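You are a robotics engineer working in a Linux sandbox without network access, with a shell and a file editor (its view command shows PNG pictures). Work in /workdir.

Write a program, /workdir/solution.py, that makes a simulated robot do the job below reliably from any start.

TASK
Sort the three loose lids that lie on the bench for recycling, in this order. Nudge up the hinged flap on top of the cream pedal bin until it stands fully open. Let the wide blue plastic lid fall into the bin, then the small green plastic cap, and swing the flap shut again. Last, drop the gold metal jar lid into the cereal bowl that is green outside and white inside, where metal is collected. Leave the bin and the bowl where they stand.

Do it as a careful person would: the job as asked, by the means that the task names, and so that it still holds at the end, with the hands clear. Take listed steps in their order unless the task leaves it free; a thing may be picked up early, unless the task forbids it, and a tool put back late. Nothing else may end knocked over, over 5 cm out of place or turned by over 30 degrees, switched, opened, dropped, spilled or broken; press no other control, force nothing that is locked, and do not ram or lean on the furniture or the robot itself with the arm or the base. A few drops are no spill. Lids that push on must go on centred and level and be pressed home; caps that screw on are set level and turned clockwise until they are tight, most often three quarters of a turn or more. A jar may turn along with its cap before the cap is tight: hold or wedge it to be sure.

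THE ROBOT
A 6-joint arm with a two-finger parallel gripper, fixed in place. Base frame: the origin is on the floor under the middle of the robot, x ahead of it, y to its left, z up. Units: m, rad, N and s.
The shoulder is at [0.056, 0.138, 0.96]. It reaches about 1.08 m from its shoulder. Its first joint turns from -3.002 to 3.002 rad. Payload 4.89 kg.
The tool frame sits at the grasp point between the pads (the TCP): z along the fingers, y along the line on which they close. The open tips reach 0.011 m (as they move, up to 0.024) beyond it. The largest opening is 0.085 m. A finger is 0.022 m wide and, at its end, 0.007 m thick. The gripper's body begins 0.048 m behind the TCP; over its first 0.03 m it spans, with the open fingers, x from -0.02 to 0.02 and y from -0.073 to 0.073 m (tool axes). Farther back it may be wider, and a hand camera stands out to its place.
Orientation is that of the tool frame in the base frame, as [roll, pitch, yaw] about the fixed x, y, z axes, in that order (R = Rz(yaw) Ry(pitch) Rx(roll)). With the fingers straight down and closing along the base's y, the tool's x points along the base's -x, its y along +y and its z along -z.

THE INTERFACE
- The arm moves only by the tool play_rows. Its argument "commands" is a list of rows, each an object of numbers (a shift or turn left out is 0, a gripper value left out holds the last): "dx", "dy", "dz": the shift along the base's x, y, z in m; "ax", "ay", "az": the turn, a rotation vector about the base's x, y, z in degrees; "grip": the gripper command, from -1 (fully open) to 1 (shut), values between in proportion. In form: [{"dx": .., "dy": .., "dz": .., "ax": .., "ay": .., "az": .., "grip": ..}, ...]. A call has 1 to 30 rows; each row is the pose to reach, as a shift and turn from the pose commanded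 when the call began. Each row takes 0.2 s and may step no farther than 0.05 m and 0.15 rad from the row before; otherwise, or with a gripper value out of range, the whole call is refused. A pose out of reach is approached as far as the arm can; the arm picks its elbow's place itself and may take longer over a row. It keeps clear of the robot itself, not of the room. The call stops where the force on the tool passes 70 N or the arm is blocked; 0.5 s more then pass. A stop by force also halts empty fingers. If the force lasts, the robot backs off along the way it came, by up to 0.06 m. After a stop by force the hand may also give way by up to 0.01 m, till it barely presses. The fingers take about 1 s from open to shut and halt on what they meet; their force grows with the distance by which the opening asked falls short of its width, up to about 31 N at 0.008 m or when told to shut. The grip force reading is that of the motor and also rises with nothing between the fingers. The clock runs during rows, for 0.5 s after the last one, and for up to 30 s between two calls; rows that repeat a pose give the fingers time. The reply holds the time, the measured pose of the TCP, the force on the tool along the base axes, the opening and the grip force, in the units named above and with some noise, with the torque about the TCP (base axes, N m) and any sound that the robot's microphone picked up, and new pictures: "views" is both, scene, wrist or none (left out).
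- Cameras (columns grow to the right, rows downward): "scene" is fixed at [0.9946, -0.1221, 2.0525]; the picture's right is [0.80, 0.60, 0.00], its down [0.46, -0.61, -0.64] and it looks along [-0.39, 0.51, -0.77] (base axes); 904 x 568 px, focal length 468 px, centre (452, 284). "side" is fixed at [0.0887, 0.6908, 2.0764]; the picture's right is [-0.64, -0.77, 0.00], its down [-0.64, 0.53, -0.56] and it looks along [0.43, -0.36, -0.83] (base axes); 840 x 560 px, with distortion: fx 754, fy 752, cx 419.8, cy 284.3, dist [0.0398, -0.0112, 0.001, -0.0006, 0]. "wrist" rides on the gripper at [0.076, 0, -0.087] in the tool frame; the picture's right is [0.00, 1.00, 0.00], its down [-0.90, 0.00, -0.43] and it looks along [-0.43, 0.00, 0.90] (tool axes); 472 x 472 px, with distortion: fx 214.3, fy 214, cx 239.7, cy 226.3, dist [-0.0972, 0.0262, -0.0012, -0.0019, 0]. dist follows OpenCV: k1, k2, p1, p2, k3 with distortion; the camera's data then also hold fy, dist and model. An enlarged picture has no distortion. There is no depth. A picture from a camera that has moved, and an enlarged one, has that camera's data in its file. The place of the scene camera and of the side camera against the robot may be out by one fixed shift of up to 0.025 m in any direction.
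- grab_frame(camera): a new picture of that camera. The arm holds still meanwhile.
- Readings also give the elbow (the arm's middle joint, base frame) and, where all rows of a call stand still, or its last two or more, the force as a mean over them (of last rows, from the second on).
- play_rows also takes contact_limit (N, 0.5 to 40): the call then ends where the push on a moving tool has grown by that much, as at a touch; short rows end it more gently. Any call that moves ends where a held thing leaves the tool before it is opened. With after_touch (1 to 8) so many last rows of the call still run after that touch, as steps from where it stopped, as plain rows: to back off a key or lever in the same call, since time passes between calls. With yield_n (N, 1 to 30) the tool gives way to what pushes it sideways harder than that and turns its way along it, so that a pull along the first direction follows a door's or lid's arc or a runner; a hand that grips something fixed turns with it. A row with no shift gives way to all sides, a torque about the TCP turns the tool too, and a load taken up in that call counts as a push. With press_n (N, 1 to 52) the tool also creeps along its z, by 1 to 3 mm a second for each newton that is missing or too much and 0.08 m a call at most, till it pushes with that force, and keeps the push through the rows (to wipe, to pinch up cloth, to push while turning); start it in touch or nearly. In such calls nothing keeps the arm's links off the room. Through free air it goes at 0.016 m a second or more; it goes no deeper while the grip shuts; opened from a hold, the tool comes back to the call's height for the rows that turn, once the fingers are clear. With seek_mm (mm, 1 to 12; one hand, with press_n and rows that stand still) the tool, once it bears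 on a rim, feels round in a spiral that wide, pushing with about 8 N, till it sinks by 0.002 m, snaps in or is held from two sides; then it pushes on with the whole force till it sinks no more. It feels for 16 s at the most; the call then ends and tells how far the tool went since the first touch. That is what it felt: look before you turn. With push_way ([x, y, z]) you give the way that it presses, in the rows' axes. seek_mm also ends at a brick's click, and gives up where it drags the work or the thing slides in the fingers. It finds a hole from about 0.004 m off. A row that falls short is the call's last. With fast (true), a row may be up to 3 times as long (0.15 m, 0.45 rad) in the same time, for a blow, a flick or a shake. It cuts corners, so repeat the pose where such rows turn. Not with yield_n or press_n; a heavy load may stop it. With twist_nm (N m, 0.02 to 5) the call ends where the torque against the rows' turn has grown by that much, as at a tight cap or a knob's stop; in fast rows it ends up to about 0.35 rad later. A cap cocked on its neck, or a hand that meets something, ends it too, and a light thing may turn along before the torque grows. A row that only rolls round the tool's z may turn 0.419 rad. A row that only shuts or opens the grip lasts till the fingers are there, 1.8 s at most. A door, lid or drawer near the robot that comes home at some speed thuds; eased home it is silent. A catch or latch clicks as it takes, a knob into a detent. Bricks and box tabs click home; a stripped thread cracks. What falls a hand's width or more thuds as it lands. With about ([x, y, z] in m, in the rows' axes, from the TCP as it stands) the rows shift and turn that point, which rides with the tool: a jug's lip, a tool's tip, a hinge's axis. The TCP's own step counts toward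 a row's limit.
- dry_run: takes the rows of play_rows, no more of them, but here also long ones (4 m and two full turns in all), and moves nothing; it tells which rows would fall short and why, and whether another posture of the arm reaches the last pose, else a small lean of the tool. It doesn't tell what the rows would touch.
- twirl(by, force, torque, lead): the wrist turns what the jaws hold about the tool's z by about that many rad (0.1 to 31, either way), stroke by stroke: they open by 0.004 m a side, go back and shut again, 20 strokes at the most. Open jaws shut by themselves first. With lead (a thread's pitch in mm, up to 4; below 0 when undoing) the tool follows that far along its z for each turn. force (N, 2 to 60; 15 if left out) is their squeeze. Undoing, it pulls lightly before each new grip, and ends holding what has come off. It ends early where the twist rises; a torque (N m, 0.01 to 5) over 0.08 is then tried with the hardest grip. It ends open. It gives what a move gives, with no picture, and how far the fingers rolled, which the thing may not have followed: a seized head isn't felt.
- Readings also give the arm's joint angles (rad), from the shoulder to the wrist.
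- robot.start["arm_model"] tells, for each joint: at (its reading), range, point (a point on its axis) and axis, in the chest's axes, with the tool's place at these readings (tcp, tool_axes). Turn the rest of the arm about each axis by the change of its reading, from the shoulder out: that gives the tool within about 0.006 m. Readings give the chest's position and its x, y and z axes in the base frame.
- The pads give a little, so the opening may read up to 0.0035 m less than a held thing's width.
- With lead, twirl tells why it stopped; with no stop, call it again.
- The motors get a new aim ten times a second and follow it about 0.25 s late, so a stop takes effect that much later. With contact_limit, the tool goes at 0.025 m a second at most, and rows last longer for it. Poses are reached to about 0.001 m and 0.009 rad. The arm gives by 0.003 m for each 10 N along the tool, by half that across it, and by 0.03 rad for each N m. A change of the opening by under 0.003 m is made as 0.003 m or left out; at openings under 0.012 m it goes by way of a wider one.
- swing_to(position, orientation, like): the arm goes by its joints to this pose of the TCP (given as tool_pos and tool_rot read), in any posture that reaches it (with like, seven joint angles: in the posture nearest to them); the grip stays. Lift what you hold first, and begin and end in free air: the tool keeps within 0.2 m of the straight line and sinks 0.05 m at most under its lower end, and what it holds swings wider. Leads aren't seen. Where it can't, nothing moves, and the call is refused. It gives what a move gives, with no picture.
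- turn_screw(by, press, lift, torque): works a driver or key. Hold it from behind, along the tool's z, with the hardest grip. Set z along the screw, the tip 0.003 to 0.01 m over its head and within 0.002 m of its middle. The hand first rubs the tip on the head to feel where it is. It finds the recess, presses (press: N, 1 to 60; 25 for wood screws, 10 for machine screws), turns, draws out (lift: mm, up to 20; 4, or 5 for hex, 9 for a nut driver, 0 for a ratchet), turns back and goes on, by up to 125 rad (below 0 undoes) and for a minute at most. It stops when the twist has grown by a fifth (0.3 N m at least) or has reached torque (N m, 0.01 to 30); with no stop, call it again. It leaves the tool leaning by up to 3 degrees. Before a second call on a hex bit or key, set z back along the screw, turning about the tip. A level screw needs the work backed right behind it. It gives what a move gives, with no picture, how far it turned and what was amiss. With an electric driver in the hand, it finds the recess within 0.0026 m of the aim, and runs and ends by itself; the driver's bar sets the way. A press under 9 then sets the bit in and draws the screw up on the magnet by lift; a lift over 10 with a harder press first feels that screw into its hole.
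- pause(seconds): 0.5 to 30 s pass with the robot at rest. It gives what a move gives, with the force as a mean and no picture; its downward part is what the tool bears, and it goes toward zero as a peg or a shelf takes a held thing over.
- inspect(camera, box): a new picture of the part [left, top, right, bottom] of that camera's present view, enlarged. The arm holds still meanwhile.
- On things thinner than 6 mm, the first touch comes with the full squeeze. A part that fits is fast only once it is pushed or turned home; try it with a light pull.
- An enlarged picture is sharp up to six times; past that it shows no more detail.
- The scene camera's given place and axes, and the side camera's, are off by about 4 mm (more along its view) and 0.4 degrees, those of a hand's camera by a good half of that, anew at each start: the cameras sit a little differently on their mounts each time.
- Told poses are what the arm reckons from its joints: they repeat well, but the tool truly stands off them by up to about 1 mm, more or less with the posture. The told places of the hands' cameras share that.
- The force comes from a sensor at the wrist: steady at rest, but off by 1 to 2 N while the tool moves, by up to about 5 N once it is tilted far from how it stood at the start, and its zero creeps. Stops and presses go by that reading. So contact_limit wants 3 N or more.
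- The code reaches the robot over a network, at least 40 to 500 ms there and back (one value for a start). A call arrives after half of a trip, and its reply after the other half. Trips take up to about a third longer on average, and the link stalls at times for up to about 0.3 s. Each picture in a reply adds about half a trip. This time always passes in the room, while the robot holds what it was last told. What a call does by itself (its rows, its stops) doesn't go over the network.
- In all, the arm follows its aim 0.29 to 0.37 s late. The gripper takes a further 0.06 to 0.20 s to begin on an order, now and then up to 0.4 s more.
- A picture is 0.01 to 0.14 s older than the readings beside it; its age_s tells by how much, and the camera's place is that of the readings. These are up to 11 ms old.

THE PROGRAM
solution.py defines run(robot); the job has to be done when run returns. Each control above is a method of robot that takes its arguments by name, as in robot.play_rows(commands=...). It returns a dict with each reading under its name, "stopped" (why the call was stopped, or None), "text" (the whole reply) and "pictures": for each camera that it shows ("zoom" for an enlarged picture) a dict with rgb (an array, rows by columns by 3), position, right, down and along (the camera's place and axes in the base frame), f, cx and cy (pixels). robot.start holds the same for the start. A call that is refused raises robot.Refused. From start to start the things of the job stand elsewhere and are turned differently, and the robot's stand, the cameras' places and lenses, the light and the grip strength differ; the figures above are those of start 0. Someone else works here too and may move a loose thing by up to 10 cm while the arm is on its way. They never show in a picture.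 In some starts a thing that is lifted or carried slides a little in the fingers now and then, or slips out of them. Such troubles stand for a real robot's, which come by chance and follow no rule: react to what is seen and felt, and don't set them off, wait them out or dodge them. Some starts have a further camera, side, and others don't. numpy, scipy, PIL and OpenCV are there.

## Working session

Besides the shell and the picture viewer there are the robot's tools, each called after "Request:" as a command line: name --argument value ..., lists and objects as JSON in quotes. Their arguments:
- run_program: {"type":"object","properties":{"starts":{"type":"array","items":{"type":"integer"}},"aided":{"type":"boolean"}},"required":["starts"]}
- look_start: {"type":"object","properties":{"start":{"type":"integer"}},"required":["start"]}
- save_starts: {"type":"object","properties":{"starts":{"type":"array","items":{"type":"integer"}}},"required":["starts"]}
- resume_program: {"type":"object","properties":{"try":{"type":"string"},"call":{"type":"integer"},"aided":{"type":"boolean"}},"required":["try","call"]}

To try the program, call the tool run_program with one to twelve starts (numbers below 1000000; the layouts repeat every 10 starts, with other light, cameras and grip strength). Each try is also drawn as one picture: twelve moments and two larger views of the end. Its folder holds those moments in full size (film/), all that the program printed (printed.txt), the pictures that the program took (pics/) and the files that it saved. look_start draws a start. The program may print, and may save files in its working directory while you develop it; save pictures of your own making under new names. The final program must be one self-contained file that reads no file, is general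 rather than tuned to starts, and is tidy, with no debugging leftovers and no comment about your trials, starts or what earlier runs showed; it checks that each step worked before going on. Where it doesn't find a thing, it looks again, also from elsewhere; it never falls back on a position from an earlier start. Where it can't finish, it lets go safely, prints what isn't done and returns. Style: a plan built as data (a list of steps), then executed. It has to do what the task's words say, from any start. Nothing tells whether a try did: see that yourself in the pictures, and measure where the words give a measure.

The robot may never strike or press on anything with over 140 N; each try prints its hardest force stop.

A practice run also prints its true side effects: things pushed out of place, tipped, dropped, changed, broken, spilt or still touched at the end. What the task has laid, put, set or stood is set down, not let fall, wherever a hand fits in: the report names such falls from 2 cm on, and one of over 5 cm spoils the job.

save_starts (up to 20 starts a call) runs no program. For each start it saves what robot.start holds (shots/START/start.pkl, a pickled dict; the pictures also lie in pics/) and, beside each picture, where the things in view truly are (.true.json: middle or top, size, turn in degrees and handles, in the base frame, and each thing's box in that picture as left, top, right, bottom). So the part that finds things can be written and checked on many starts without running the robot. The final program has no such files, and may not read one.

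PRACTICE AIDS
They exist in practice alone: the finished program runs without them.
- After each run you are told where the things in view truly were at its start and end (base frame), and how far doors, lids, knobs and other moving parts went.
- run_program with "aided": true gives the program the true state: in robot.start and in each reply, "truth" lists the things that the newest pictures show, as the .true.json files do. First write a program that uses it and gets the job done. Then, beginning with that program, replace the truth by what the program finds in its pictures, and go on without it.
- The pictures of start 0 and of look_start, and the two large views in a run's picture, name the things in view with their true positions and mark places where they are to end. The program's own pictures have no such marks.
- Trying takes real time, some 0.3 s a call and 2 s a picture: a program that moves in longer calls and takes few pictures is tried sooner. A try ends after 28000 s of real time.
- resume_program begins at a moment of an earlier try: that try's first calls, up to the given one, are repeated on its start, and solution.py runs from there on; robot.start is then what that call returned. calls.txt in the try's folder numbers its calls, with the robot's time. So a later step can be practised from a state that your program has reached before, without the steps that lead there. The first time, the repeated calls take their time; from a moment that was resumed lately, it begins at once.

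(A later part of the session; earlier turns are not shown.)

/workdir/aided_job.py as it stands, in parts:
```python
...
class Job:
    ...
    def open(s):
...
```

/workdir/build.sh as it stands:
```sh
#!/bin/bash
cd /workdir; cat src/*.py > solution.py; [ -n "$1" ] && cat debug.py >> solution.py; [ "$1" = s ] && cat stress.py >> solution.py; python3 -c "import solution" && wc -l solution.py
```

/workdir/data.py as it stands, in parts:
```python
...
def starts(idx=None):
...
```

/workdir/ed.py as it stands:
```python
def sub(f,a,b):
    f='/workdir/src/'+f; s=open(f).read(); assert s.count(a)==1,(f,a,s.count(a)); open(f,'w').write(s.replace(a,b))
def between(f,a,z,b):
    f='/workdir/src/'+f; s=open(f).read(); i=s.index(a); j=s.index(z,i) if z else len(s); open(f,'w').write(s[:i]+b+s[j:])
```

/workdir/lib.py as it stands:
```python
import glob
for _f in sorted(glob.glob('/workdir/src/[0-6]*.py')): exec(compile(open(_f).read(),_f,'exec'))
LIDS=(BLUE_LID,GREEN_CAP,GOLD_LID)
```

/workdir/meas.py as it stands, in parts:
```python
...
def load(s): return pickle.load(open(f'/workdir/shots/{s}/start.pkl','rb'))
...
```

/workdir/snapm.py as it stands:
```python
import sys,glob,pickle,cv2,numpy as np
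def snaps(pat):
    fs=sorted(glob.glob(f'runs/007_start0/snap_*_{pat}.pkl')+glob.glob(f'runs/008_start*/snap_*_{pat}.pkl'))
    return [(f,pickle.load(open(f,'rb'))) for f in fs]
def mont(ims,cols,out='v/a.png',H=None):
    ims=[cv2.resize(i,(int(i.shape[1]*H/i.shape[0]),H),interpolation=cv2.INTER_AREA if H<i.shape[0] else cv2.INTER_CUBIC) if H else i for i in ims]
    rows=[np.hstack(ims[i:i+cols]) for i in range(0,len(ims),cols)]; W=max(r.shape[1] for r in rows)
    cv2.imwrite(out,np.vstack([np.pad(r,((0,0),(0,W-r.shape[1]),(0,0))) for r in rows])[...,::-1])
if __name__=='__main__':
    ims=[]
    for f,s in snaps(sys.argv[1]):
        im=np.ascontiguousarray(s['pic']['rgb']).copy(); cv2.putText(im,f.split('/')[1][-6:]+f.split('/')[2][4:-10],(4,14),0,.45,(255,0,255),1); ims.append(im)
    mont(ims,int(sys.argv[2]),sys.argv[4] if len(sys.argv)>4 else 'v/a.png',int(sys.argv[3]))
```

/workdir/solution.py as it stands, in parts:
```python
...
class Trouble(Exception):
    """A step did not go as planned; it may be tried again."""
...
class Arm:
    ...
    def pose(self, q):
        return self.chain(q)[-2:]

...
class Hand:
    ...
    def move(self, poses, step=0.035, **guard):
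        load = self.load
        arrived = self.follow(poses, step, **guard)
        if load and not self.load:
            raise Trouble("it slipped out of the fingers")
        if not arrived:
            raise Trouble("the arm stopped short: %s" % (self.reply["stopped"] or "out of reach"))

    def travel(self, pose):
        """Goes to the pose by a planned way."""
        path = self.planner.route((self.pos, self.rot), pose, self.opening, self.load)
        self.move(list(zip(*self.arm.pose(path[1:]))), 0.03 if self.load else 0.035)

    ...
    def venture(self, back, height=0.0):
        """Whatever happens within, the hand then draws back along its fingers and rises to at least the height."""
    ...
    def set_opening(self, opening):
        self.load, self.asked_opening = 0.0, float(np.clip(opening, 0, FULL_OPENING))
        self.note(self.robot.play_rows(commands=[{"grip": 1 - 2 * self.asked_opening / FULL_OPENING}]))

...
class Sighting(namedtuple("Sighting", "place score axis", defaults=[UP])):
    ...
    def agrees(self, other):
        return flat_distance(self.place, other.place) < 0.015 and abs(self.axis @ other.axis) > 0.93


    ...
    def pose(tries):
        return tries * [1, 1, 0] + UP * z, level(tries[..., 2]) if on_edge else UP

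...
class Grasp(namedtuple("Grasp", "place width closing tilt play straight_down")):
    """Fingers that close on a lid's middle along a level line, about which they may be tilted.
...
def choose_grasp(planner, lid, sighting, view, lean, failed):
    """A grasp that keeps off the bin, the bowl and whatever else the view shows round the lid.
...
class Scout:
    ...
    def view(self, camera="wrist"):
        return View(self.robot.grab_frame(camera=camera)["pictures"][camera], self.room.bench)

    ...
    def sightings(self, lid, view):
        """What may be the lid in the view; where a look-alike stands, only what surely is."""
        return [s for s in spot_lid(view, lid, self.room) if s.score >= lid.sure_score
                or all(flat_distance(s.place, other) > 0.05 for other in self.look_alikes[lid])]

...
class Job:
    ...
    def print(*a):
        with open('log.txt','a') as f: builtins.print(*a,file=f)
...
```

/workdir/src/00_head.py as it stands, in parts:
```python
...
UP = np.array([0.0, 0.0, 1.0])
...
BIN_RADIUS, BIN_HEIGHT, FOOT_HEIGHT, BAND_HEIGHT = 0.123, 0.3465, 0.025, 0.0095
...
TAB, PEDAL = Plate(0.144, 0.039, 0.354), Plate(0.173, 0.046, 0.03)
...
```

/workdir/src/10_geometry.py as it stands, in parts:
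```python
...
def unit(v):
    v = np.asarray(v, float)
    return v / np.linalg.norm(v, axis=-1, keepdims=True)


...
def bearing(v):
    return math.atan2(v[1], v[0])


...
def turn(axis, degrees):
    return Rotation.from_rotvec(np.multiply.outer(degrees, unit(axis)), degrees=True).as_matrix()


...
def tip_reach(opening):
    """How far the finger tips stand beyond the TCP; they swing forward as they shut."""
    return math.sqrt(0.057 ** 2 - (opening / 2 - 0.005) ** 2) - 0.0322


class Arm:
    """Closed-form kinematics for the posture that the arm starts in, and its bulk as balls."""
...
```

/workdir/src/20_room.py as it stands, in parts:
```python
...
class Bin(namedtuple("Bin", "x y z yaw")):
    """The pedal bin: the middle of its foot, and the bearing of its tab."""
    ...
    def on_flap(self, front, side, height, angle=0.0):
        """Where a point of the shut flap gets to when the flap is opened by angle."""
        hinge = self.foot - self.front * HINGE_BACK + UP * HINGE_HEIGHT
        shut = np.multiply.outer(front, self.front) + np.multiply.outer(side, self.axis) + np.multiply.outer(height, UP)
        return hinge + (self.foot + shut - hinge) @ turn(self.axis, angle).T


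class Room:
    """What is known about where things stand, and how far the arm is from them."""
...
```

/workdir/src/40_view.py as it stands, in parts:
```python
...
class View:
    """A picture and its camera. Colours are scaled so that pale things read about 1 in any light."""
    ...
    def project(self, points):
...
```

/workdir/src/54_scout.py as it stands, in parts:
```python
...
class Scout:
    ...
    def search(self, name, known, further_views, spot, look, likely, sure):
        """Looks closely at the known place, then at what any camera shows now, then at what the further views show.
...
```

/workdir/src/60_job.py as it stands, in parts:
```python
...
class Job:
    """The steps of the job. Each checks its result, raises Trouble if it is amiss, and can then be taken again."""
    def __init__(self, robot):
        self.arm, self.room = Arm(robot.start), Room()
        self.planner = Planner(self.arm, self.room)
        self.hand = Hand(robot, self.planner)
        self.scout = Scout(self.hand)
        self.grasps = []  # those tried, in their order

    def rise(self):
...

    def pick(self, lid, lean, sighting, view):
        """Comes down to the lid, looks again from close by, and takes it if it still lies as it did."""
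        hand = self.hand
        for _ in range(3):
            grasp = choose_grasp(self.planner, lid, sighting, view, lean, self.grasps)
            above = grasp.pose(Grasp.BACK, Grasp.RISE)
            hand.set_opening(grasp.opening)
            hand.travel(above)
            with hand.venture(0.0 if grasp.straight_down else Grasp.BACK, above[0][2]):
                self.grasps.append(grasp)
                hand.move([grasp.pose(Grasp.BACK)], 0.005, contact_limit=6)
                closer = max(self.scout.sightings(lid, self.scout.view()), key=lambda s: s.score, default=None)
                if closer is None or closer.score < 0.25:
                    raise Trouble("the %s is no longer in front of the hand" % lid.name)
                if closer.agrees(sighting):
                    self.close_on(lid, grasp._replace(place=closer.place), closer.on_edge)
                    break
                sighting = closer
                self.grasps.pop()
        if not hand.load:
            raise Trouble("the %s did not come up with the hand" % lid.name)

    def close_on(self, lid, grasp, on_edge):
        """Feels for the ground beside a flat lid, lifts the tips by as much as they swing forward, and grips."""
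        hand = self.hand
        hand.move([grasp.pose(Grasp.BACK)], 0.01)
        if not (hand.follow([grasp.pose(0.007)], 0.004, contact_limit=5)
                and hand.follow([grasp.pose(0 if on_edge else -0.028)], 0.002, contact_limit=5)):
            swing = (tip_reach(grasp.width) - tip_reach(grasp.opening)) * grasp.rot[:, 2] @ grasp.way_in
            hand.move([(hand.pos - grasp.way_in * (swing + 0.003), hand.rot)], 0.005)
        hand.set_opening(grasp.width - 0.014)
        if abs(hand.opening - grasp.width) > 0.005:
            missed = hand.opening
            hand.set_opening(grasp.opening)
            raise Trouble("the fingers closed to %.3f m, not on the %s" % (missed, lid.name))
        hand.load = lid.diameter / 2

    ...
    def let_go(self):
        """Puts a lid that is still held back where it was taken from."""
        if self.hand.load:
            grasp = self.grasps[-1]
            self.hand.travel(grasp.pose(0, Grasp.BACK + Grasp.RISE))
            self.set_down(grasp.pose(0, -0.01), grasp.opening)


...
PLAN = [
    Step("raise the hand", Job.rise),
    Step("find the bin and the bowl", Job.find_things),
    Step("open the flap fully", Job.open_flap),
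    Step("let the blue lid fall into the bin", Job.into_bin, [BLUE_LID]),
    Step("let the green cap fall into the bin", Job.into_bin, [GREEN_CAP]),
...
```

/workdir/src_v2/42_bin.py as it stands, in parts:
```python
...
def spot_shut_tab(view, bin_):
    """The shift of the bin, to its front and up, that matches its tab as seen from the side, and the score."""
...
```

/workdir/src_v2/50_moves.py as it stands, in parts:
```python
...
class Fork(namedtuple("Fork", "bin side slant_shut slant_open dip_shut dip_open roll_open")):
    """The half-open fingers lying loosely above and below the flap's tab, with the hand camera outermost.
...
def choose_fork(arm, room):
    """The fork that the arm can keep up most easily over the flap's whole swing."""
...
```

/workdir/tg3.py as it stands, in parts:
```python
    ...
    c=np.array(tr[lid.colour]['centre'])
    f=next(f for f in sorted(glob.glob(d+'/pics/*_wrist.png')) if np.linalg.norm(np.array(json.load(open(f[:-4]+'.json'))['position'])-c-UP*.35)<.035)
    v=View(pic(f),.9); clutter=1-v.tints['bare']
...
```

```bash
cd /workdir; grep -v -E 'spot_lid  eye|spot_bin|spot_bowl|spot_front|mouth' runs/018_start3/log.txt | sed -n '/STALE green/,/choose_fork/p' | cut -c1-130; echo; grep -E 'grip|left the|thud|choose_grasp' runs/018_start5/log.txt | cut -c1-130; grep -hE 'stop |spot_open_tab|spot_shut' runs/018_start5/log.txt
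```

```text
STALE green cap [-0.027  0.056  0.   ]
      choose_grasp [0.663, -0.089, 0.909] w0.037 cl264 tilt36
      spot_lid [0.69, -0.15, 0.909] 0.62 eye[0.63, -0.09, 1.09]
      choose_grasp [0.69, -0.15, 0.909] w0.037 cl228 tilt54
      spot_lid [0.689, -0.149, 0.909] 0.61 eye[0.63, -0.09, 1.08]
 185.9 [0.6876, -0.1482, 0.9208] F [1.3, 1.4, 2.8] w 0.0573 stopped in row 13: the force on the tool changed by as much  []
 188.5 grip [0.684, -0.144, 0.923] 0.0358
 190.2 [0.6474, -0.1122, 0.9829] F [1.5, 0.5, -0.1] w 0.023 stopped in row 6: the held thing left the tool; the commande []
Trying to let the green cap fall into the bin: the green cap did not come up with the hand.
      spot_lid [0.674, -0.136, 0.909] 0.55 eye[0.66, -0.09, 1.26]
      spot_lid [0.673, -0.135, 0.909] 0.54 eye[0.67, -0.14, 1.26]
      choose_grasp [0.673, -0.135, 0.909] w0.037 cl264 tilt36
      spot_lid [0.673, -0.138, 0.909] 0.62 eye[0.67, -0.13, 1.1]
 233.3 [0.6642, -0.137, 0.9225] F [0.6, -0.9, 1.8] w 0.0573 stopped in row 9: the force on the tool changed by as much a []
 235.9 grip [0.664, -0.137, 0.928] 0.0365
 241.8 [0.6739, -0.1338, 1.2452] F [0.1, -0.8, 0.4] w 0.023 stopped in row 4: the held thing left the tool; the commande ['heard: 
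Trying to let the green cap fall into the bin: it slipped out of the fingers.
      spot_lid [0.644, -0.128, 0.909] 0.61 eye[0.67, -0.13, 1.26]
      choose_grasp [0.644, -0.128, 0.909] w0.037 cl264 tilt36
      spot_lid [0.644, -0.131, 0.909] 0.69 eye[0.65, -0.13, 1.1]
 273.7 [0.6352, -0.13, 0.9226] F [-0.5, -0.5, 1.6] w 0.0573 stopped in row 10: the force on the tool changed by as much  []
 276.2 grip [0.635, -0.13, 0.928] 0.0355
 289.4 [0.6733, 0.1532, 1.3081] F [-0.4, -1.0, 0.9] w 0.0851  ['heard: thud']
      choose_fork [1.0, 0.0, 0.0, 0.0, 0.0, -24.0]

      choose_grasp [0.85, 0.244, 0.909] w0.066 cl264 tilt36
      choose_grasp [0.87, 0.168, 0.909] w0.066 cl288 tilt54
 139.3 grip [0.864, 0.163, 0.922] 0.0655
 145.1 [0.8555, 0.1713, 1.2552] F [1.1, -0.2, -1.5] w 0.0525 stopped in row 4: the held thing left the tool; the commande ['heard:
      choose_grasp [0.854, 0.162, 0.909] w0.066 cl72 tilt-18
 178.8 grip [0.855, 0.163, 0.922] 0.0653
 194.9 [0.3978, 0.5497, 1.3233] F [0.7, -0.4, -0.1] w 0.0853  ['heard: thud']
      choose_grasp [0.69, 0.311, 0.905] w0.037 cl60 tilt-18
      choose_grasp [0.702, 0.272, 0.905] w0.037 cl300 tilt54
 247.1 grip [0.69, 0.272, 0.925] 0.0365
 261.5 [0.3979, 0.5495, 1.3035] F [0.8, -0.6, 0.2] w 0.0853  ['heard: thud']
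      choose_grasp [0.789, 0.279, 0.903] w0.061 cl48 tilt-18
      choose_grasp [0.799, 0.232, 0.903] w0.061 cl96 tilt-18
 354.5 grip [0.798, 0.232, 0.924] 0.0605
      spot_shut_tab [-0.001, 0.002, 0.002] 0.49
      stop 96.0
      spot_open_tab 93.4 0.43
      spot_open_tab 93.1 0.44
      spot_shut_tab [0.0, -0.0, 0.001] 0.49
```

```bash
cd /workdir; python3 - <<'E'
from ed import *
sub('60_job.py','''        self.grasps = []  # those tried, in their order
''','''        self.grasp = None  # the latest
        self.failed_grasps = []
''')
between('60_job.py','    def pick(','    def close_on','''    def pick(self, lid, lean, sighting, view):
        """Comes down to the lid, looks again from close by, and takes it if it still lies as it did."""
        hand = self.hand
        try:
            for _ in range(3):
                self.grasp = grasp = choose_grasp(self.planner, lid, sighting, view, lean, self.failed_grasps)
                above = grasp.pose(Grasp.BACK, Grasp.RISE)
                hand.set_opening(grasp.opening)
                hand.travel(above)
                with hand.venture(0.0 if grasp.straight_down else Grasp.BACK, above[0][2]):
                    hand.move([grasp.pose(Grasp.BACK)], 0.005, contact_limit=6)
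                    closer = max(self.scout.sightings(lid, self.scout.view()), key=lambda s: s.score, default=None)
                    if closer is None or closer.score < 0.25:
                        raise Trouble("the %s is no longer in front of the hand" % lid.name)
                    if closer.agrees(sighting):
                        self.close_on(lid, grasp._replace(place=closer.place), closer.on_edge)
                        break
                    sighting = closer
            if not hand.load:
                raise Trouble("the %s did not come up with the hand" % lid.name)
        except Trouble:
            if self.grasp:
                self.failed_grasps.append(self.grasp)
            raise

''')
sub('60_job.py','            grasp = self.grasps[-1]\n','            grasp = self.grasp\n')
E
cat > stress4.py <<'E'


_run=run
def run(robot):
    class R:
        start=robot.start; Refused=robot.Refused
        def pause(s,**k): return robot.pause(**k)
        def grab_frame(s,camera): return robot.grab_frame(camera=camera)
        def play_rows(s,commands,**k):
            if S['on'] and 'dx' in commands[0] and not k:
                base=np.zeros(3); rot=Rotation.identity()
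                for i in range(0,len(commands),4):
                    part=[]
                    for c in commands[i:i+4]:
                        p=np.array([c['dx'],c['dy'],c['dz']]); r=Rotation.from_rotvec([c['ax'],c['ay'],c['az']],degrees=True)
                        part.append(dict(zip(('dx','dy','dz','ax','ay','az'),map(float,[*(p-base),*(r*rot.inv()).as_rotvec(degrees=True)]))))
                    base,rot=p,r
                    rep=robot.play_rows(commands=part,views='scene' if i%8==0 else 'none'); note(rep)
                return rep
            rep=robot.play_rows(commands=commands,**k)
            if S['on']: note(rep)
            return rep
    def note(rep):
        t={x['name']:x for x in rep.get('truth',[])}; b=t.get('pedal bin',{}); f=t.get('pedal bin lid',{})
        LOG('F',rep['time_s'],rep['force'],b.get('centre'),b.get('yaw',b.get('turn')),{k:v for k,v in f.items() if k in('angle','value','q','at')})
    S=dict(on=False); f0=Job.fork_on_tab
    @contextmanager
    def fork(s):
        with f0(s) as f:
            S['on']=True; LOG('FORK'); yield f
        S['on']=False
    Job.fork_on_tab=fork
    PLAN[:]=[PLAN[0],PLAN[1],PLAN[2],PLAN[5]]
    _run(R())
E
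./build.sh d; cat stress4.py >> solution.py; python3 -c "
import json;print([t for t in json.load(open('shots/0/pics/000_scene.true.json'))['things'] if 'bin' in t['name']])"
```

```text
1264 solution.py
[{'name': 'pedal bin lid', 'centre': [0.48, 0.482, 1.263], 'handles': [[0.384, 0.578, 1.251]], 'moves': 'turns', 'axis': [0.71, 0.71, 0.0], 'pivot': [0.569, 0.392, 1.249], 'now': -0.0, 'shut_open': [0.0, 94.0], 'box': [375, 197, 482, 279]}, {'name': 'pedal bin', 'centre': [0.481, 0.481, 1.072], 'size': [0.25, 0.25, 0.345], 'yaw': -135.0, 'tilt': 0, 'foot_top_z': [0.9, 1.245], 'box': [378, 248, 481, 361]}]
```

Request:
run_program --starts '[40,48]' --aided true

```text
start 40: the program ran to its end; ended at 139 s after 80 calls; force stops 0; side effects: none; picture: runs/019_start40/film.png
truly, at the start (base frame, m): pedal bin lid middle [0.48, 0.482, 1.263], turned to -0.0 degrees (shut 0.0, open 94.0); lid middle [0.834, 0.127, 0.913], turned -45.0 degrees; pedal bin middle [0.481, 0.481, 1.072], turned -135.0 degrees; lid middle [0.665, 0.24, 0.909], turned -45.0 degrees; lid middle [0.764, 0.198, 0.907], turned -45.0 degrees; cereal bowl middle [0.938, 0.351, 0.934], turned 68.0 degrees
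truly, at the end (base frame, m): pedal bin lid middle [0.48, 0.482, 1.263], turned to -0.0 degrees (shut 0.0, open 94.0); lid middle [0.834, 0.127, 0.913], turned -45.0 degrees; pedal bin middle [0.481, 0.481, 1.072], turned -135.0 degrees; lid middle [0.665, 0.24, 0.909], turned -45.0 degrees; lid middle [0.764, 0.198, 0.907], turned -45.0 degrees; cereal bowl middle [0.938, 0.351, 0.934], turned 68.0 degrees; toaster browning dial middle [0.482, 0.765, 0.938], turned to 100.0 degrees (shut 0.0, open 250.0); mug middle [0.622, 0.58, 0.947], turned -75.0 degrees
truly, parts that move: pedal bin lid turns from 0 (shut) to 94 (open) degrees: -0 at the start, -0 to 94 on the way, -0 at the end; kitchen scale tare button slides from 0 (shut) to 2 (open) mm: -0 at the start, -0 to -0 on the way, -0 at the end; kettle lid turns from 0 (shut) to 82 (open) degrees: -0 at the start, -0 to -0 on the way, -0 at the end; pedal turns from 0 (shut) to 6 (open) degrees: -0 at the start, -0 to -0 on the way, -0 at the end; toaster browning dial turns from 0 (shut) to 250 (open) degrees: 100 at the start, 100 to 100 on the way, 100 at the end; toaster cancel button slides from 0 (shut) to 2 (open) mm: -0 at the start, -0 to -0 on the way, -0 at the end; toaster lever slides from 0 (shut) to 76 (open) mm: -0 at the start, -0 to -0 on the way, -0 at the end
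All steps are done.

start 48: the program ran to its end; ended at 118 s after 67 calls; force stops 0; side effects: none; picture: runs/019_start48/film.png
truly, at the start (base frame, m): pedal bin lid middle [0.438, 0.499, 1.263], turned to -0.0 degrees (shut 0.0, open 94.0); lid middle [0.87, 0.163, 0.913], turned -45.0 degrees; pedal bin middle [0.438, 0.5, 1.072], turned 47.0 degrees; lid middle [0.7, 0.276, 0.909], turned -45.0 degrees; lid middle [0.799, 0.233, 0.907], turned -45.0 degrees; cereal bowl middle [0.908, 0.447, 0.934], turned 86.0 degrees; pedal middle [0.547, 0.398, 0.939], turned to -0.0 degrees (shut 0.0, open 6.0)
truly, at the end (base frame, m): pedal bin lid middle [0.438, 0.499, 1.263], turned to -0.0 degrees (shut 0.0, open 94.0); lid middle [0.87, 0.163, 0.913], turned -45.0 degrees; pedal bin middle [0.438, 0.5, 1.072], turned 47.0 degrees; lid middle [0.7, 0.276, 0.909], turned -45.0 degrees; lid middle [0.799, 0.233, 0.907], turned -45.0 degrees; cereal bowl middle [0.908, 0.447, 0.934], turned 86.0 degrees; pedal middle [0.547, 0.398, 0.939], turned to -0.0 degrees (shut 0.0, open 6.0)
truly, parts that move: pedal bin lid turns from 0 (shut) to 94 (open) degrees: -0 at the start, -0 to 94 on the way, -0 at the end; pedal turns from 0 (shut) to 6 (open) degrees: -0 at the start, -0 to -0 on the way, -0 at the end; kettle lid turns from 0 (shut) to 82 (open) degrees: -0 at the start, -0 to -0 on the way, -0 at the end; kitchen scale tare button slides from 0 (shut) to 2 (open) mm: -0 at the start, -0 to -0 on the way, -0 at the end
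All steps are done.
```

```bash
cd /workdir; grep -E '^F|FORK' runs/019_start48/log.txt | awk '{printf "%s %s%s%s | ", $2,$3,$4,$5} END{print ""}'; for r in 016_start40 016_start48 018_start5 016_start42 016_start49; do echo $r; grep -E 'spot_bin.*eye\[[-0-9., ]*1\.4|stop |_tab|heard' runs/$r/log.txt | cut -c1-80 | sed 's/  */ /g'; done; sed -n '1,6p' runs/016_start48/calls.txt | cut -c1-200
```

```text
  | 43.3 [-1.8,-0.5,-0.9] | 44.8 [-1.1,-1.0,-1.1] | 46.4 [-1.5,-1.0,-0.1] | 48.1 [3.7,-3.1,3.4] | 49.7 [5.1,-2.7,6.6] | 51.4 [3.8,-2.2,9.1] | 53.0 [-1.7,-0.7,0.6] | 54.3 [-1.9,-0.9,0.7] | 55.9 [-1.4,-0.8,1.0] | 57.2 [-1.5,-0.7,0.7] | 59.4 [-1.7,-0.5,0.8] | 61.8 [-1.9,-0.9,1.1] | 64.1 [-2.1,-1.0,1.0] | 66.4 [0.3,-2.3,0.7] | 68.9 [-2.4,-0.4,0.9] | 70.6 [-1.8,0.6,0.7] | 71.7 [-1.8,0.0,1.0] |   | 96.1 [-2.2,-0.5,1.2] | 97.8 [-2.3,0.2,0.8] | 99.4 [-2.1,-0.3,1.0] | 101.1 [-1.8,-0.2,1.2] | 102.7 [-1.5,0.4,0.3] | 104.4 [-1.6,-0.6,1.2] | 106.0 [-1.9,-0.7,0.5] | 107.7 [-1.9,-0.2,0.1] | 108.7 [-2.2,-0.5,0.0] | 110.4 [-1.6,-1.0,0.4] | 112.1 [-2.0,0.1,0.4] | 113.7 [-1.8,-0.4,1.3] | 115.2 [-1.9,-0.2,1.4] | 116.8 [-1.7,0.1,0.8] | 117.9 [-1.8,0.1,0.8] | 
016_start40
 spot_bin [1.315, -0.252, 0.8] 0.29 [0.804, 0.035, 0.842] 0.25 eye[0.4, 0.1
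 spot_bin [0.478, 0.48, 0.905] 0.63 [0.478, 0.479, 0.906] 0.21 eye[0.27, 0.
 spot_bin [0.478, 0.479, 0.906] 0.63 [0.639, 0.27, 0.843] 0.15 eye[0.27, 0.
 spot_shut_tab [-0.003, 0.003, -0.006] 0.48
 stop 98.5
 spot_open_tab 94.0 0.33
 138.1 [0.4621, 0.4954, 1.3282] F [0.2, -0.7, 1.7] w 0.0852 ['heard: thud']
 189.9 [0.4621, 0.4956, 1.3082] F [1.6, 0.3, 0.1] w 0.0852 ['heard: thud']
 spot_bin [0.479, 0.479, 0.901] 0.65 [0.657, 0.274, 0.755] 0.22 eye[0.27, 0
 spot_open_tab 93.7 0.44
 spot_shut_tab [0.0, -0.0, -0.002] 0.48
016_start48
 spot_bin [1.2, -0.149, 0.849] 0.28 [1.131, 0.042, 0.783] 0.25 eye[0.4, 0.1
 spot_bin [0.439, 0.503, 0.899] 0.64 [0.764, 0.747, 0.834] 0.17 eye[0.24, 0
 spot_bin [0.44, 0.503, 0.899] 0.65 [0.871, 0.811, 0.775] 0.18 eye[0.25, 0.
 spot_shut_tab [-0.007, 0.006, 0.0] 0.45
 stop 95.0
 spot_open_tab 92.2 0.41
 121.2 [0.4503, 0.4933, 1.3258] F [-0.2, -0.7, -1.2] w 0.0853 ['heard: thud']
 169.2 [0.4497, 0.4931, 1.3055] F [-0.3, -0.2, -1.4] w 0.0853 ['heard: thud']
 spot_bin [0.439, 0.504, 0.895] 0.68 [0.409, 1.074, 0.924] 0.22 eye[0.24, 0
 spot_open_tab 92.7 0.43
 spot_shut_tab [-0.004, 0.004, 0.001] 0.45
018_start5
 spot_bin [1.178, -0.127, 0.852] 0.29 [0.829, 0.061, 0.834] 0.25 eye[0.4, 0
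 spot_bin [0.412, 0.534, 0.896] 0.64 [0.759, 0.743, 0.826] 0.17 eye[0.23, 0
 spot_bin [0.412, 0.534, 0.895] 0.64 [0.872, 0.8, 0.771] 0.19 eye[0.23, 0.3
 spot_shut_tab [-0.001, 0.002, 0.002] 0.49
 stop 96.0
 spot_open_tab 93.4 0.43
 145.1 [0.8555, 0.1713, 1.2552] F [1.1, -0.2, -1.5] w 0.0525 stopped in row 4: t
 194.9 [0.3978, 0.5497, 1.3233] F [0.7, -0.4, -0.1] w 0.0853 ['heard: thud']
 261.5 [0.3979, 0.5495, 1.3035] F [0.8, -0.6, 0.2] w 0.0853 ['heard: thud']
 spot_bin [0.414, 0.534, 0.895] 0.68 [1.068, 0.356, 0.758] 0.21 eye[0.23, 0
 spot_open_tab 93.1 0.44
 spot_shut_tab [0.0, -0.0, 0.001] 0.49
016_start42
 spot_bin [1.296, -0.2, 0.802] 0.26 [0.854, 0.032, 0.815] 0.25 eye[0.4, 0.1
 spot_bin [0.505, 0.515, 0.917] 0.55 [0.509, 0.513, 0.92] 0.19 eye[1.4, 0.1
 spot_bin [0.512, 0.514, 0.898] 0.65 [0.509, 0.511, 0.907] 0.22 eye[0.3, 0.
 spot_bin [0.512, 0.514, 0.9] 0.66 [0.511, 0.512, 0.902] 0.22 eye[0.3, 0.33
 spot_shut_tab [-0.003, 0.003, 0.001] 0.49
 stop 98.5
 spot_open_tab 94.5 0.43
 129.3 [0.4953, 0.5304, 1.3258] F [0.3, -1.4, -0.3] w 0.0852 ['heard: thud']
 178.0 [0.4962, 0.5301, 1.3061] F [0.2, -1.2, 1.2] w 0.0852 ['heard: thud']
 spot_bin [0.512, 0.514, 0.898] 0.66 [0.513, 0.512, 0.901] 0.30 eye[0.3, 0.
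 spot_open_tab 94.3 0.34
 spot_shut_tab [-0.003, 0.003, 0.001] 0.49
016_start49
 spot_bin [0.938, -0.008, 0.949] 0.26 [0.819, 0.045, 0.89] 0.24 eye[0.4, 0.
 spot_bin [0.444, 0.519, 0.902] 0.67 [0.443, 0.52, 0.919] 0.19 eye[0.25, 0.
 spot_bin [0.444, 0.519, 0.901] 0.68 [0.443, 0.518, 0.903] 0.22 eye[0.25, 0
 spot_shut_tab [0.001, -0.001, 0.002] 0.49
 stop 98.5
 spot_open_tab 95.1 0.47
 155.3 [0.4294, 0.5332, 1.3304] F [0.2, 0.0, 0.2] w 0.0852 ['heard: thud']
 213.1 [0.4292, 0.5331, 1.3099] F [0.6, -0.3, -0.5] w 0.0852 ['heard: thud']
 spot_bin [0.444, 0.521, 0.9] 0.69 [0.549, 0.299, 0.809] 0.23 eye[0.25, 0.3
 spot_open_tab 95.2 0.44
 252.5 [0.3189, 0.5983, 1.2559] F [-0.5, -0.8, -0.4] w 0.0376 ['heard: thud']
 spot_shut_tab [0.001, -0.001, 0.002] 0.50
1 2.0 s play_rows
2 3.8 s play_rows
3 4.0 s grab_frame
4 4.2 s grab_frame
5 4.4 s grab_frame
6 15.4 s play_rows
```

```bash
cd /workdir; cat > te.py <<'E'
from data import *
from lib import *
import re
T={}
for n,p,tr,seen,st in starts(range(10)):
    t=tr['flap']; u=unit(np.cross(UP,t['axis'])); c=np.array(t['pivot'])+u*.126; T[int(n[1])]=Bin(c[0],c[1],.9,bearing(u))
def runs(pat):
    for d in sorted(glob.glob(f'runs/{pat}_start*')):
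        if not glob.glob(d+'/log.txt'): continue
        L=open(d+'/log.txt').read().split('\n'); b=T[int(d[-1])]
        k=next((i for i,l in enumerate(L) if 'spot_shut_tab' in l),None)
        if k is None: continue
        sb=[np.array(eval(re.search(r'spot_bin (\[[^]]*\])',l).group(1))) for l,m in zip(L[:k],L[1:]) if 'spot_bin' in l and 'mouth' in m]
        est=(2*sb[0]+sb[1])/3; yaw=float(next(l for l in L if 'spot_front' in l).split()[1]); sh=np.array(eval(re.search(r'(\[.*\])',L[k]).group(1)))
        yield d,b,Bin(*est,np.radians(yaw)),sh,L
if __name__=='__main__':
    R=[]
    for d,b,est,sh,L in runs('01[1-8]'):
        W=np.array([b.front,UP,b.axis]); e=W@(est.foot-b.foot)*1e3; s=W@sh*1e3; R.append((*e,*(e+s)[:2],(np.degrees(est.yaw-b.yaw)+180)%360-180))
        if np.abs(R[-1]).max()>4.5: print(d[5:],np.round(R[-1],1))
    R=np.array(R); print(len(R),'front,up,axis | tab front,up | yaw'); print(R.mean(0).round(1),R.std(0).round(1))
    for w in (0,.3,.5,.6,1): X=R[:,:2]*(1-w)+R[:,3:5]*w; print(w,X.mean(0).round(1),X.std(0).round(1),X.min(0).round(1),X.max(0).round(1))
E
python3 te.py
```

```text
011_start26 [-1.6 -1.  -2.3 -6.7  1.   0.8]
012_start28 [ -0.7   2.3  -1.5 -14.2  -1.7   1. ]
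013_start6 [-2.3  2.3  5.3  1.8 -2.7  0.8]
016_start40 [ 0.3  5.3 -2.4  4.6 -0.7 -1. ]
016_start42 [ 0.6 -1.3 -4.9  4.8 -0.3 -1. ]
016_start45 [-3.8  4.7 -6.2  2.6 -1.3 -0.8]
016_start46 [-3.5 -1.   0.1 -5.5 -1.   1.8]
016_start48 [ -1.8  -1.   -3.6 -11.   -1.    1. ]
017_start6 [-2.2  4.   5.9  2.9 -2.   0.8]
017_start8 [ 1.5 -2.  -4.  -9.8  4.  -0. ]
018_start5 [-4.5 -4.3  6.6 -2.4 -2.3 -0.8]
018_start8 [ 1.  -2.  -4.5 -7.4  4.  -0. ]
39 front,up,axis | tab front,up | yaw
[-0.5  0.4 -0.8 -0.3  0.2 -0.5] [2.  2.1 3.  4.4 2.  0.8]
0 [-0.5  0.4] [2.  2.1] [-4.5 -4.3] [3.2 5.3]
0.3 [-0.4  0.3] [2.  1.4] [-4.7 -3.7] [2.6 3.5]
0.5 [-0.4  0.3] [2.5 1.3] [-7.4 -3.3] [2.7 2.7]
0.6 [-0.4  0.3] [2.8 1.3] [-8.8 -3.1] [3.1 2.9]
1 [-0.3  0.2] [4.4 2. ] [-14.2  -4. ] [4.8 4. ]
```

```bash
cd /workdir; cat > te2.py <<'E'
from te import *
from snapm import mont
def tabpics(pat='01[1-8]'):
    for d,b,est,sh,L in runs(pat):
        tab=b.on_flap(.135,0,TAB.height); fs=[]
        for f in sorted(glob.glob(d+'/pics/*_wrist.png')):
            j=json.load(open(f[:-4]+'.json')); e=np.array(j['position'])
            if np.linalg.norm(e-tab)<.24 and abs(e[2]-tab[2])<.07 and (e-tab)@b.front>0: fs.append(f)
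        yield d,b,est,fs
if __name__=='__main__':
    ims=[]
    for d,b,est,fs in tabpics():
        if d[5:] not in('012_start28','016_start48','011_start26','016_start40','016_start42','016_start45'): continue
        p=pic(fs[0]); v=View(p,.9); sh,sc=spot_shut_tab(v,est); m=v.project(b.on_flap(.135,0,TAB.height)).astype(int); r=55; k=4
        im=cv2.resize(np.pad(p['rgb'],((r,r),(r,r),(0,0)))[m[1]:m[1]+2*r,m[0]:m[0]+2*r],None,fx=k,fy=k,interpolation=cv2.INTER_CUBIC)
        for bb,col in((b,(0,255,0)),(Bin(*(est.foot+sh),est.yaw),(255,0,255))):
            P=bb.on_flap(np.array([.117,.144,.144,.117]),np.array([1,1,-1,-1])*.039,np.full(4,TAB.height)); cv2.polylines(im,[((v.project(P)-m+r+.5)*k).astype(np.int32)],False,col)
        cv2.putText(im,d[5:]+' %.2f'%sc,(3,14),0,.5,(255,0,255)); ims.append(im)
    mont(ims,3)
E
python3 te2.py
```

```text
Traceback (most recent call last):
  File "/workdir/te2.py", line 15, in <module>
    im=cv2.resize(np.pad(p['rgb'],((r,r),(r,r),(0,0)))[m[1]:m[1]+2*r,m[0]:m[0]+2*r],None,fx=k,fy=k,interpolation=cv2.INTER_CUBIC)
cv2.error: OpenCV(4.12.0) /io/opencv/modules/imgproc/src/resize.cpp:4208: error: (-215:Assertion failed) !ssize.empty() in function 'resize'
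```

View /workdir/v/a.png

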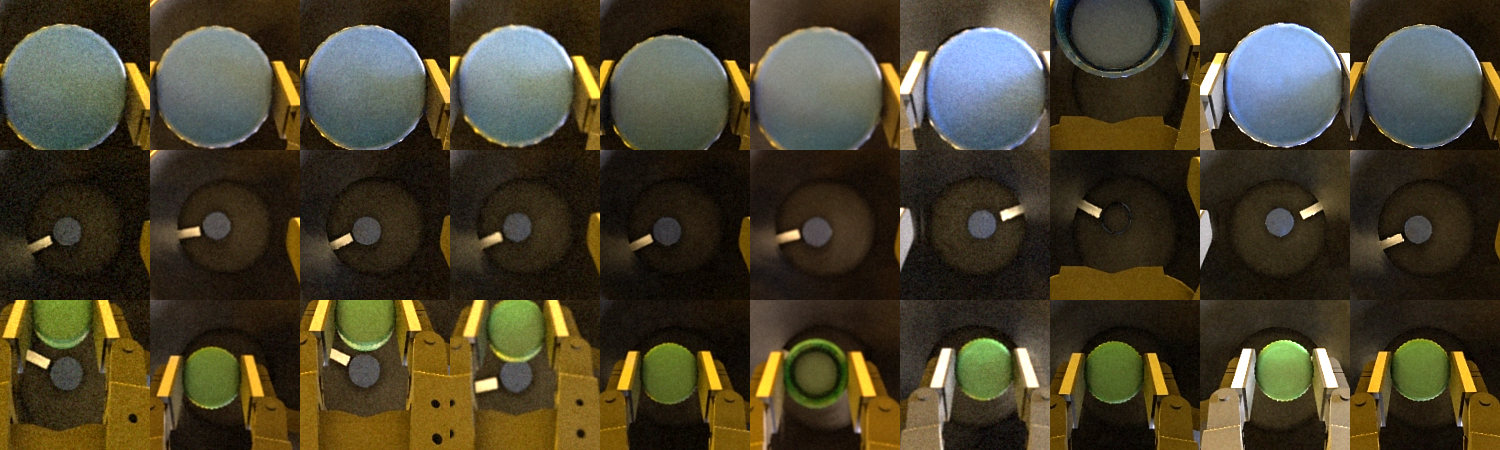

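```bash
cd /workdir; sed -i 's/and (e-tab)@b.front>0: fs/and (e-tab)@b.front>0 and unit(tab-e)@j["along"]>.8: fs/' te2.py; python3 te2.py
```

```text
(no output)
```

View /workdir/v/a.png

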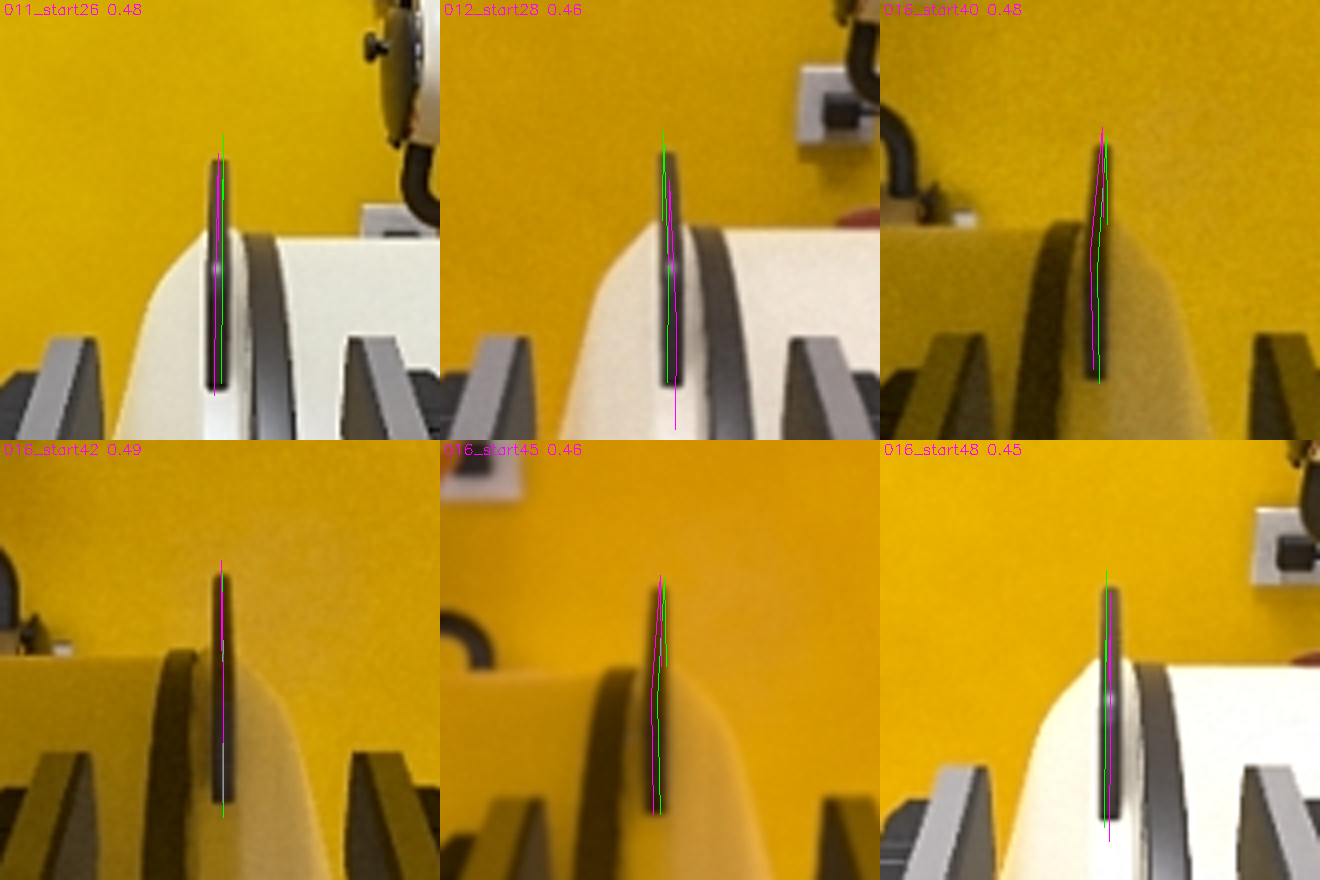

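```bash
cd /workdir; grep -E '^F|FORK' runs/019_start40/log.txt | awk '{printf "%s%s%s ", $3,$4,$5} END{print ""}'; grep -h choose_fork runs/016*/log.txt | uniq; cat > tf.py <<'E'
from te import *
# clearance of the finger plates from the flap's disc and the bin, over the swing
def plates(fork,angle):
    pos,rot=fork.pose(angle); tip=tip_reach(Fork.OPENING); h=Fork.OPENING/2
    x,y,z=np.meshgrid(np.linspace(-.011,.011,5),[-h-.007,-h,h,h+.007],np.linspace(tip-.04,tip,9))
    return pos+np.stack([x,y,z],-1).reshape(-1,3)@rot.T
S={int(n[1]):st for n,p,tr,seen,st in starts(range(10))}
for i,b in T.items():
    room=Room(); room.bench=.9; room.bin=b; f=choose_fork(Arm(S[i]),room); o=[]; ov=[]
    for a in (0,15,30,45,60,75,90):
        P=plates(f,a); L=(P-b.on_flap(0,0,0,a))@turn(b.axis,a); fr,sd,hh=L@b.front,L@b.axis,L[:,2]
        low=hh<TAB.height; o.append((np.hypot(fr,sd)[hh<.365].min()-BIN_RADIUS)*1e3); ov.append((TAB.reach-fr[low&(abs(sd)<.039)].min())*1e3)
    print(i,f[1:],'radial gap',np.round(o),'overlap',np.round(ov))
E
python3 tf.py | sed 's/np.float64//g'
```

```text
 [-0.3,0.8,1.3] [0.4,-0.4,0.7] [0.7,0.8,1.0] [0.0,0.6,1.5] [0.4,1.2,1.3] [-0.6,1.2,1.7] [-0.2,0.3,1.6] [0.4,-0.1,1.7] [-0.1,-0.6,1.5] [0.3,0.1,1.6] [0.8,0.3,0.4] [0.6,-0.3,1.2] [0.8,-0.2,1.5] [0.2,-0.2,1.1] [0.6,-0.2,0.8] [0.6,-0.3,0.9] [0.8,-0.5,1.2] [1.2,-0.2,1.1] [0.6,-0.2,1.0] [-1.2,0.9,2.0] [0.6,-0.6,1.4] [1.2,0.0,0.5] [0.9,-0.4,1.2]  [0.3,0.1,0.9] [0.5,-0.4,1.8] [0.2,-0.4,1.5] [0.6,-0.5,2.3] [-0.5,-0.3,2.1] [0.1,0.4,2.6] [-0.6,-0.2,1.7] [-1.0,0.1,2.0] [0.2,0.0,1.9] [0.3,0.6,2.0] [0.7,1.1,1.6] [0.0,1.1,1.6] [0.7,0.3,2.3] [0.6,0.4,2.1] [0.8,0.6,1.8] [0.4,0.3,1.8] 
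      choose_fork [1.0, 0.0, 30.0, 0.0, 0.0, 0.0]
      choose_fork [1.0, 0.0, 0.0, 0.0, 0.0, -24.0]
      choose_fork [1.0, 0.0, 15.0, 0.0, 0.0, -12.0]
      choose_fork [1.0, 0.0, 0.0, 0.0, 0.0, -24.0]
      choose_fork [1.0, 0.0, 30.0, 0.0, 0.0, 0.0]
      choose_fork [1.0, 0.0, 0.0, 0.0, 0.0, -24.0]
      choose_fork [-1.0, 0.0, 0.0, 0.0, 0.0, -24.0]
      choose_fork [1.0, 0.0, 30.0, 0.0, 0.0, 0.0]
      choose_fork [-1.0, 0.0, 0.0, 0.0, 0.0, -24.0]
      choose_fork [1.0, 0.0, 30.0, 0.0, 0.0, -12.0]
0 ((1.0), (0.0), (30.0), (0.0), (0.0), (0.0)) radial gap [10. 10.  9.  9.  8.  8.  8.] overlap [12. 12. 12. 13. 13. 14. 14.]
1 ((1.0), (0.0), (0.0), (0.0), (0.0), (-24.0)) radial gap [ 10.   7.   3.  -0.  -4.  -7. -10.] overlap [12. 15. 18. 22. 25. 28. 31.]
2 ((1.0), (0.0), (15.0), (0.0), (0.0), (-12.0)) radial gap [10.  8.  6.  4.  2.  0. -1.] overlap [12. 14. 16. 17. 19. 21. 23.]
3 ((1.0), (0.0), (0.0), (0.0), (0.0), (-24.0)) radial gap [ 10.   7.   3.  -0.  -4.  -7. -10.] overlap [12. 15. 18. 22. 25. 28. 31.]
4 ((1.0), (0.0), (30.0), (0.0), (0.0), (0.0)) radial gap [10. 10.  9.  9.  8.  8.  8.] overlap [12. 12. 12. 13. 13. 14. 14.]
5 ((1.0), (0.0), (0.0), (0.0), (0.0), (-24.0)) radial gap [ 10.   7.   3.  -0.  -4.  -7. -10.] overlap [12. 15. 18. 22. 25. 28. 31.]
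6 ((-1.0), (0.0), (0.0), (0.0), (0.0), (-24.0)) radial gap [ 10.   7.   3.  -0.  -4.  -7. -10.] overlap [12. 15. 18. 22. 25. 28. 31.]
7 ((1.0), (0.0), (30.0), (0.0), (0.0), (0.0)) radial gap [10. 10.  9.  9.  8.  8.  8.] overlap [12. 12. 12. 13. 13. 14. 14.]
8 ((-1.0), (0.0), (0.0), (0.0), (0.0), (-24.0)) radial gap [ 10.   7.   3.  -0.  -4.  -7. -10.] overlap [12. 15. 18. 22. 25. 28. 31.]
9 ((1.0), (0.0), (15.0), (0.0), (0.0), (-12.0)) radial gap [10.  8.  6.  4.  2.  0. -1.] overlap [12. 14. 16. 17. 19. 21. 23.]
```

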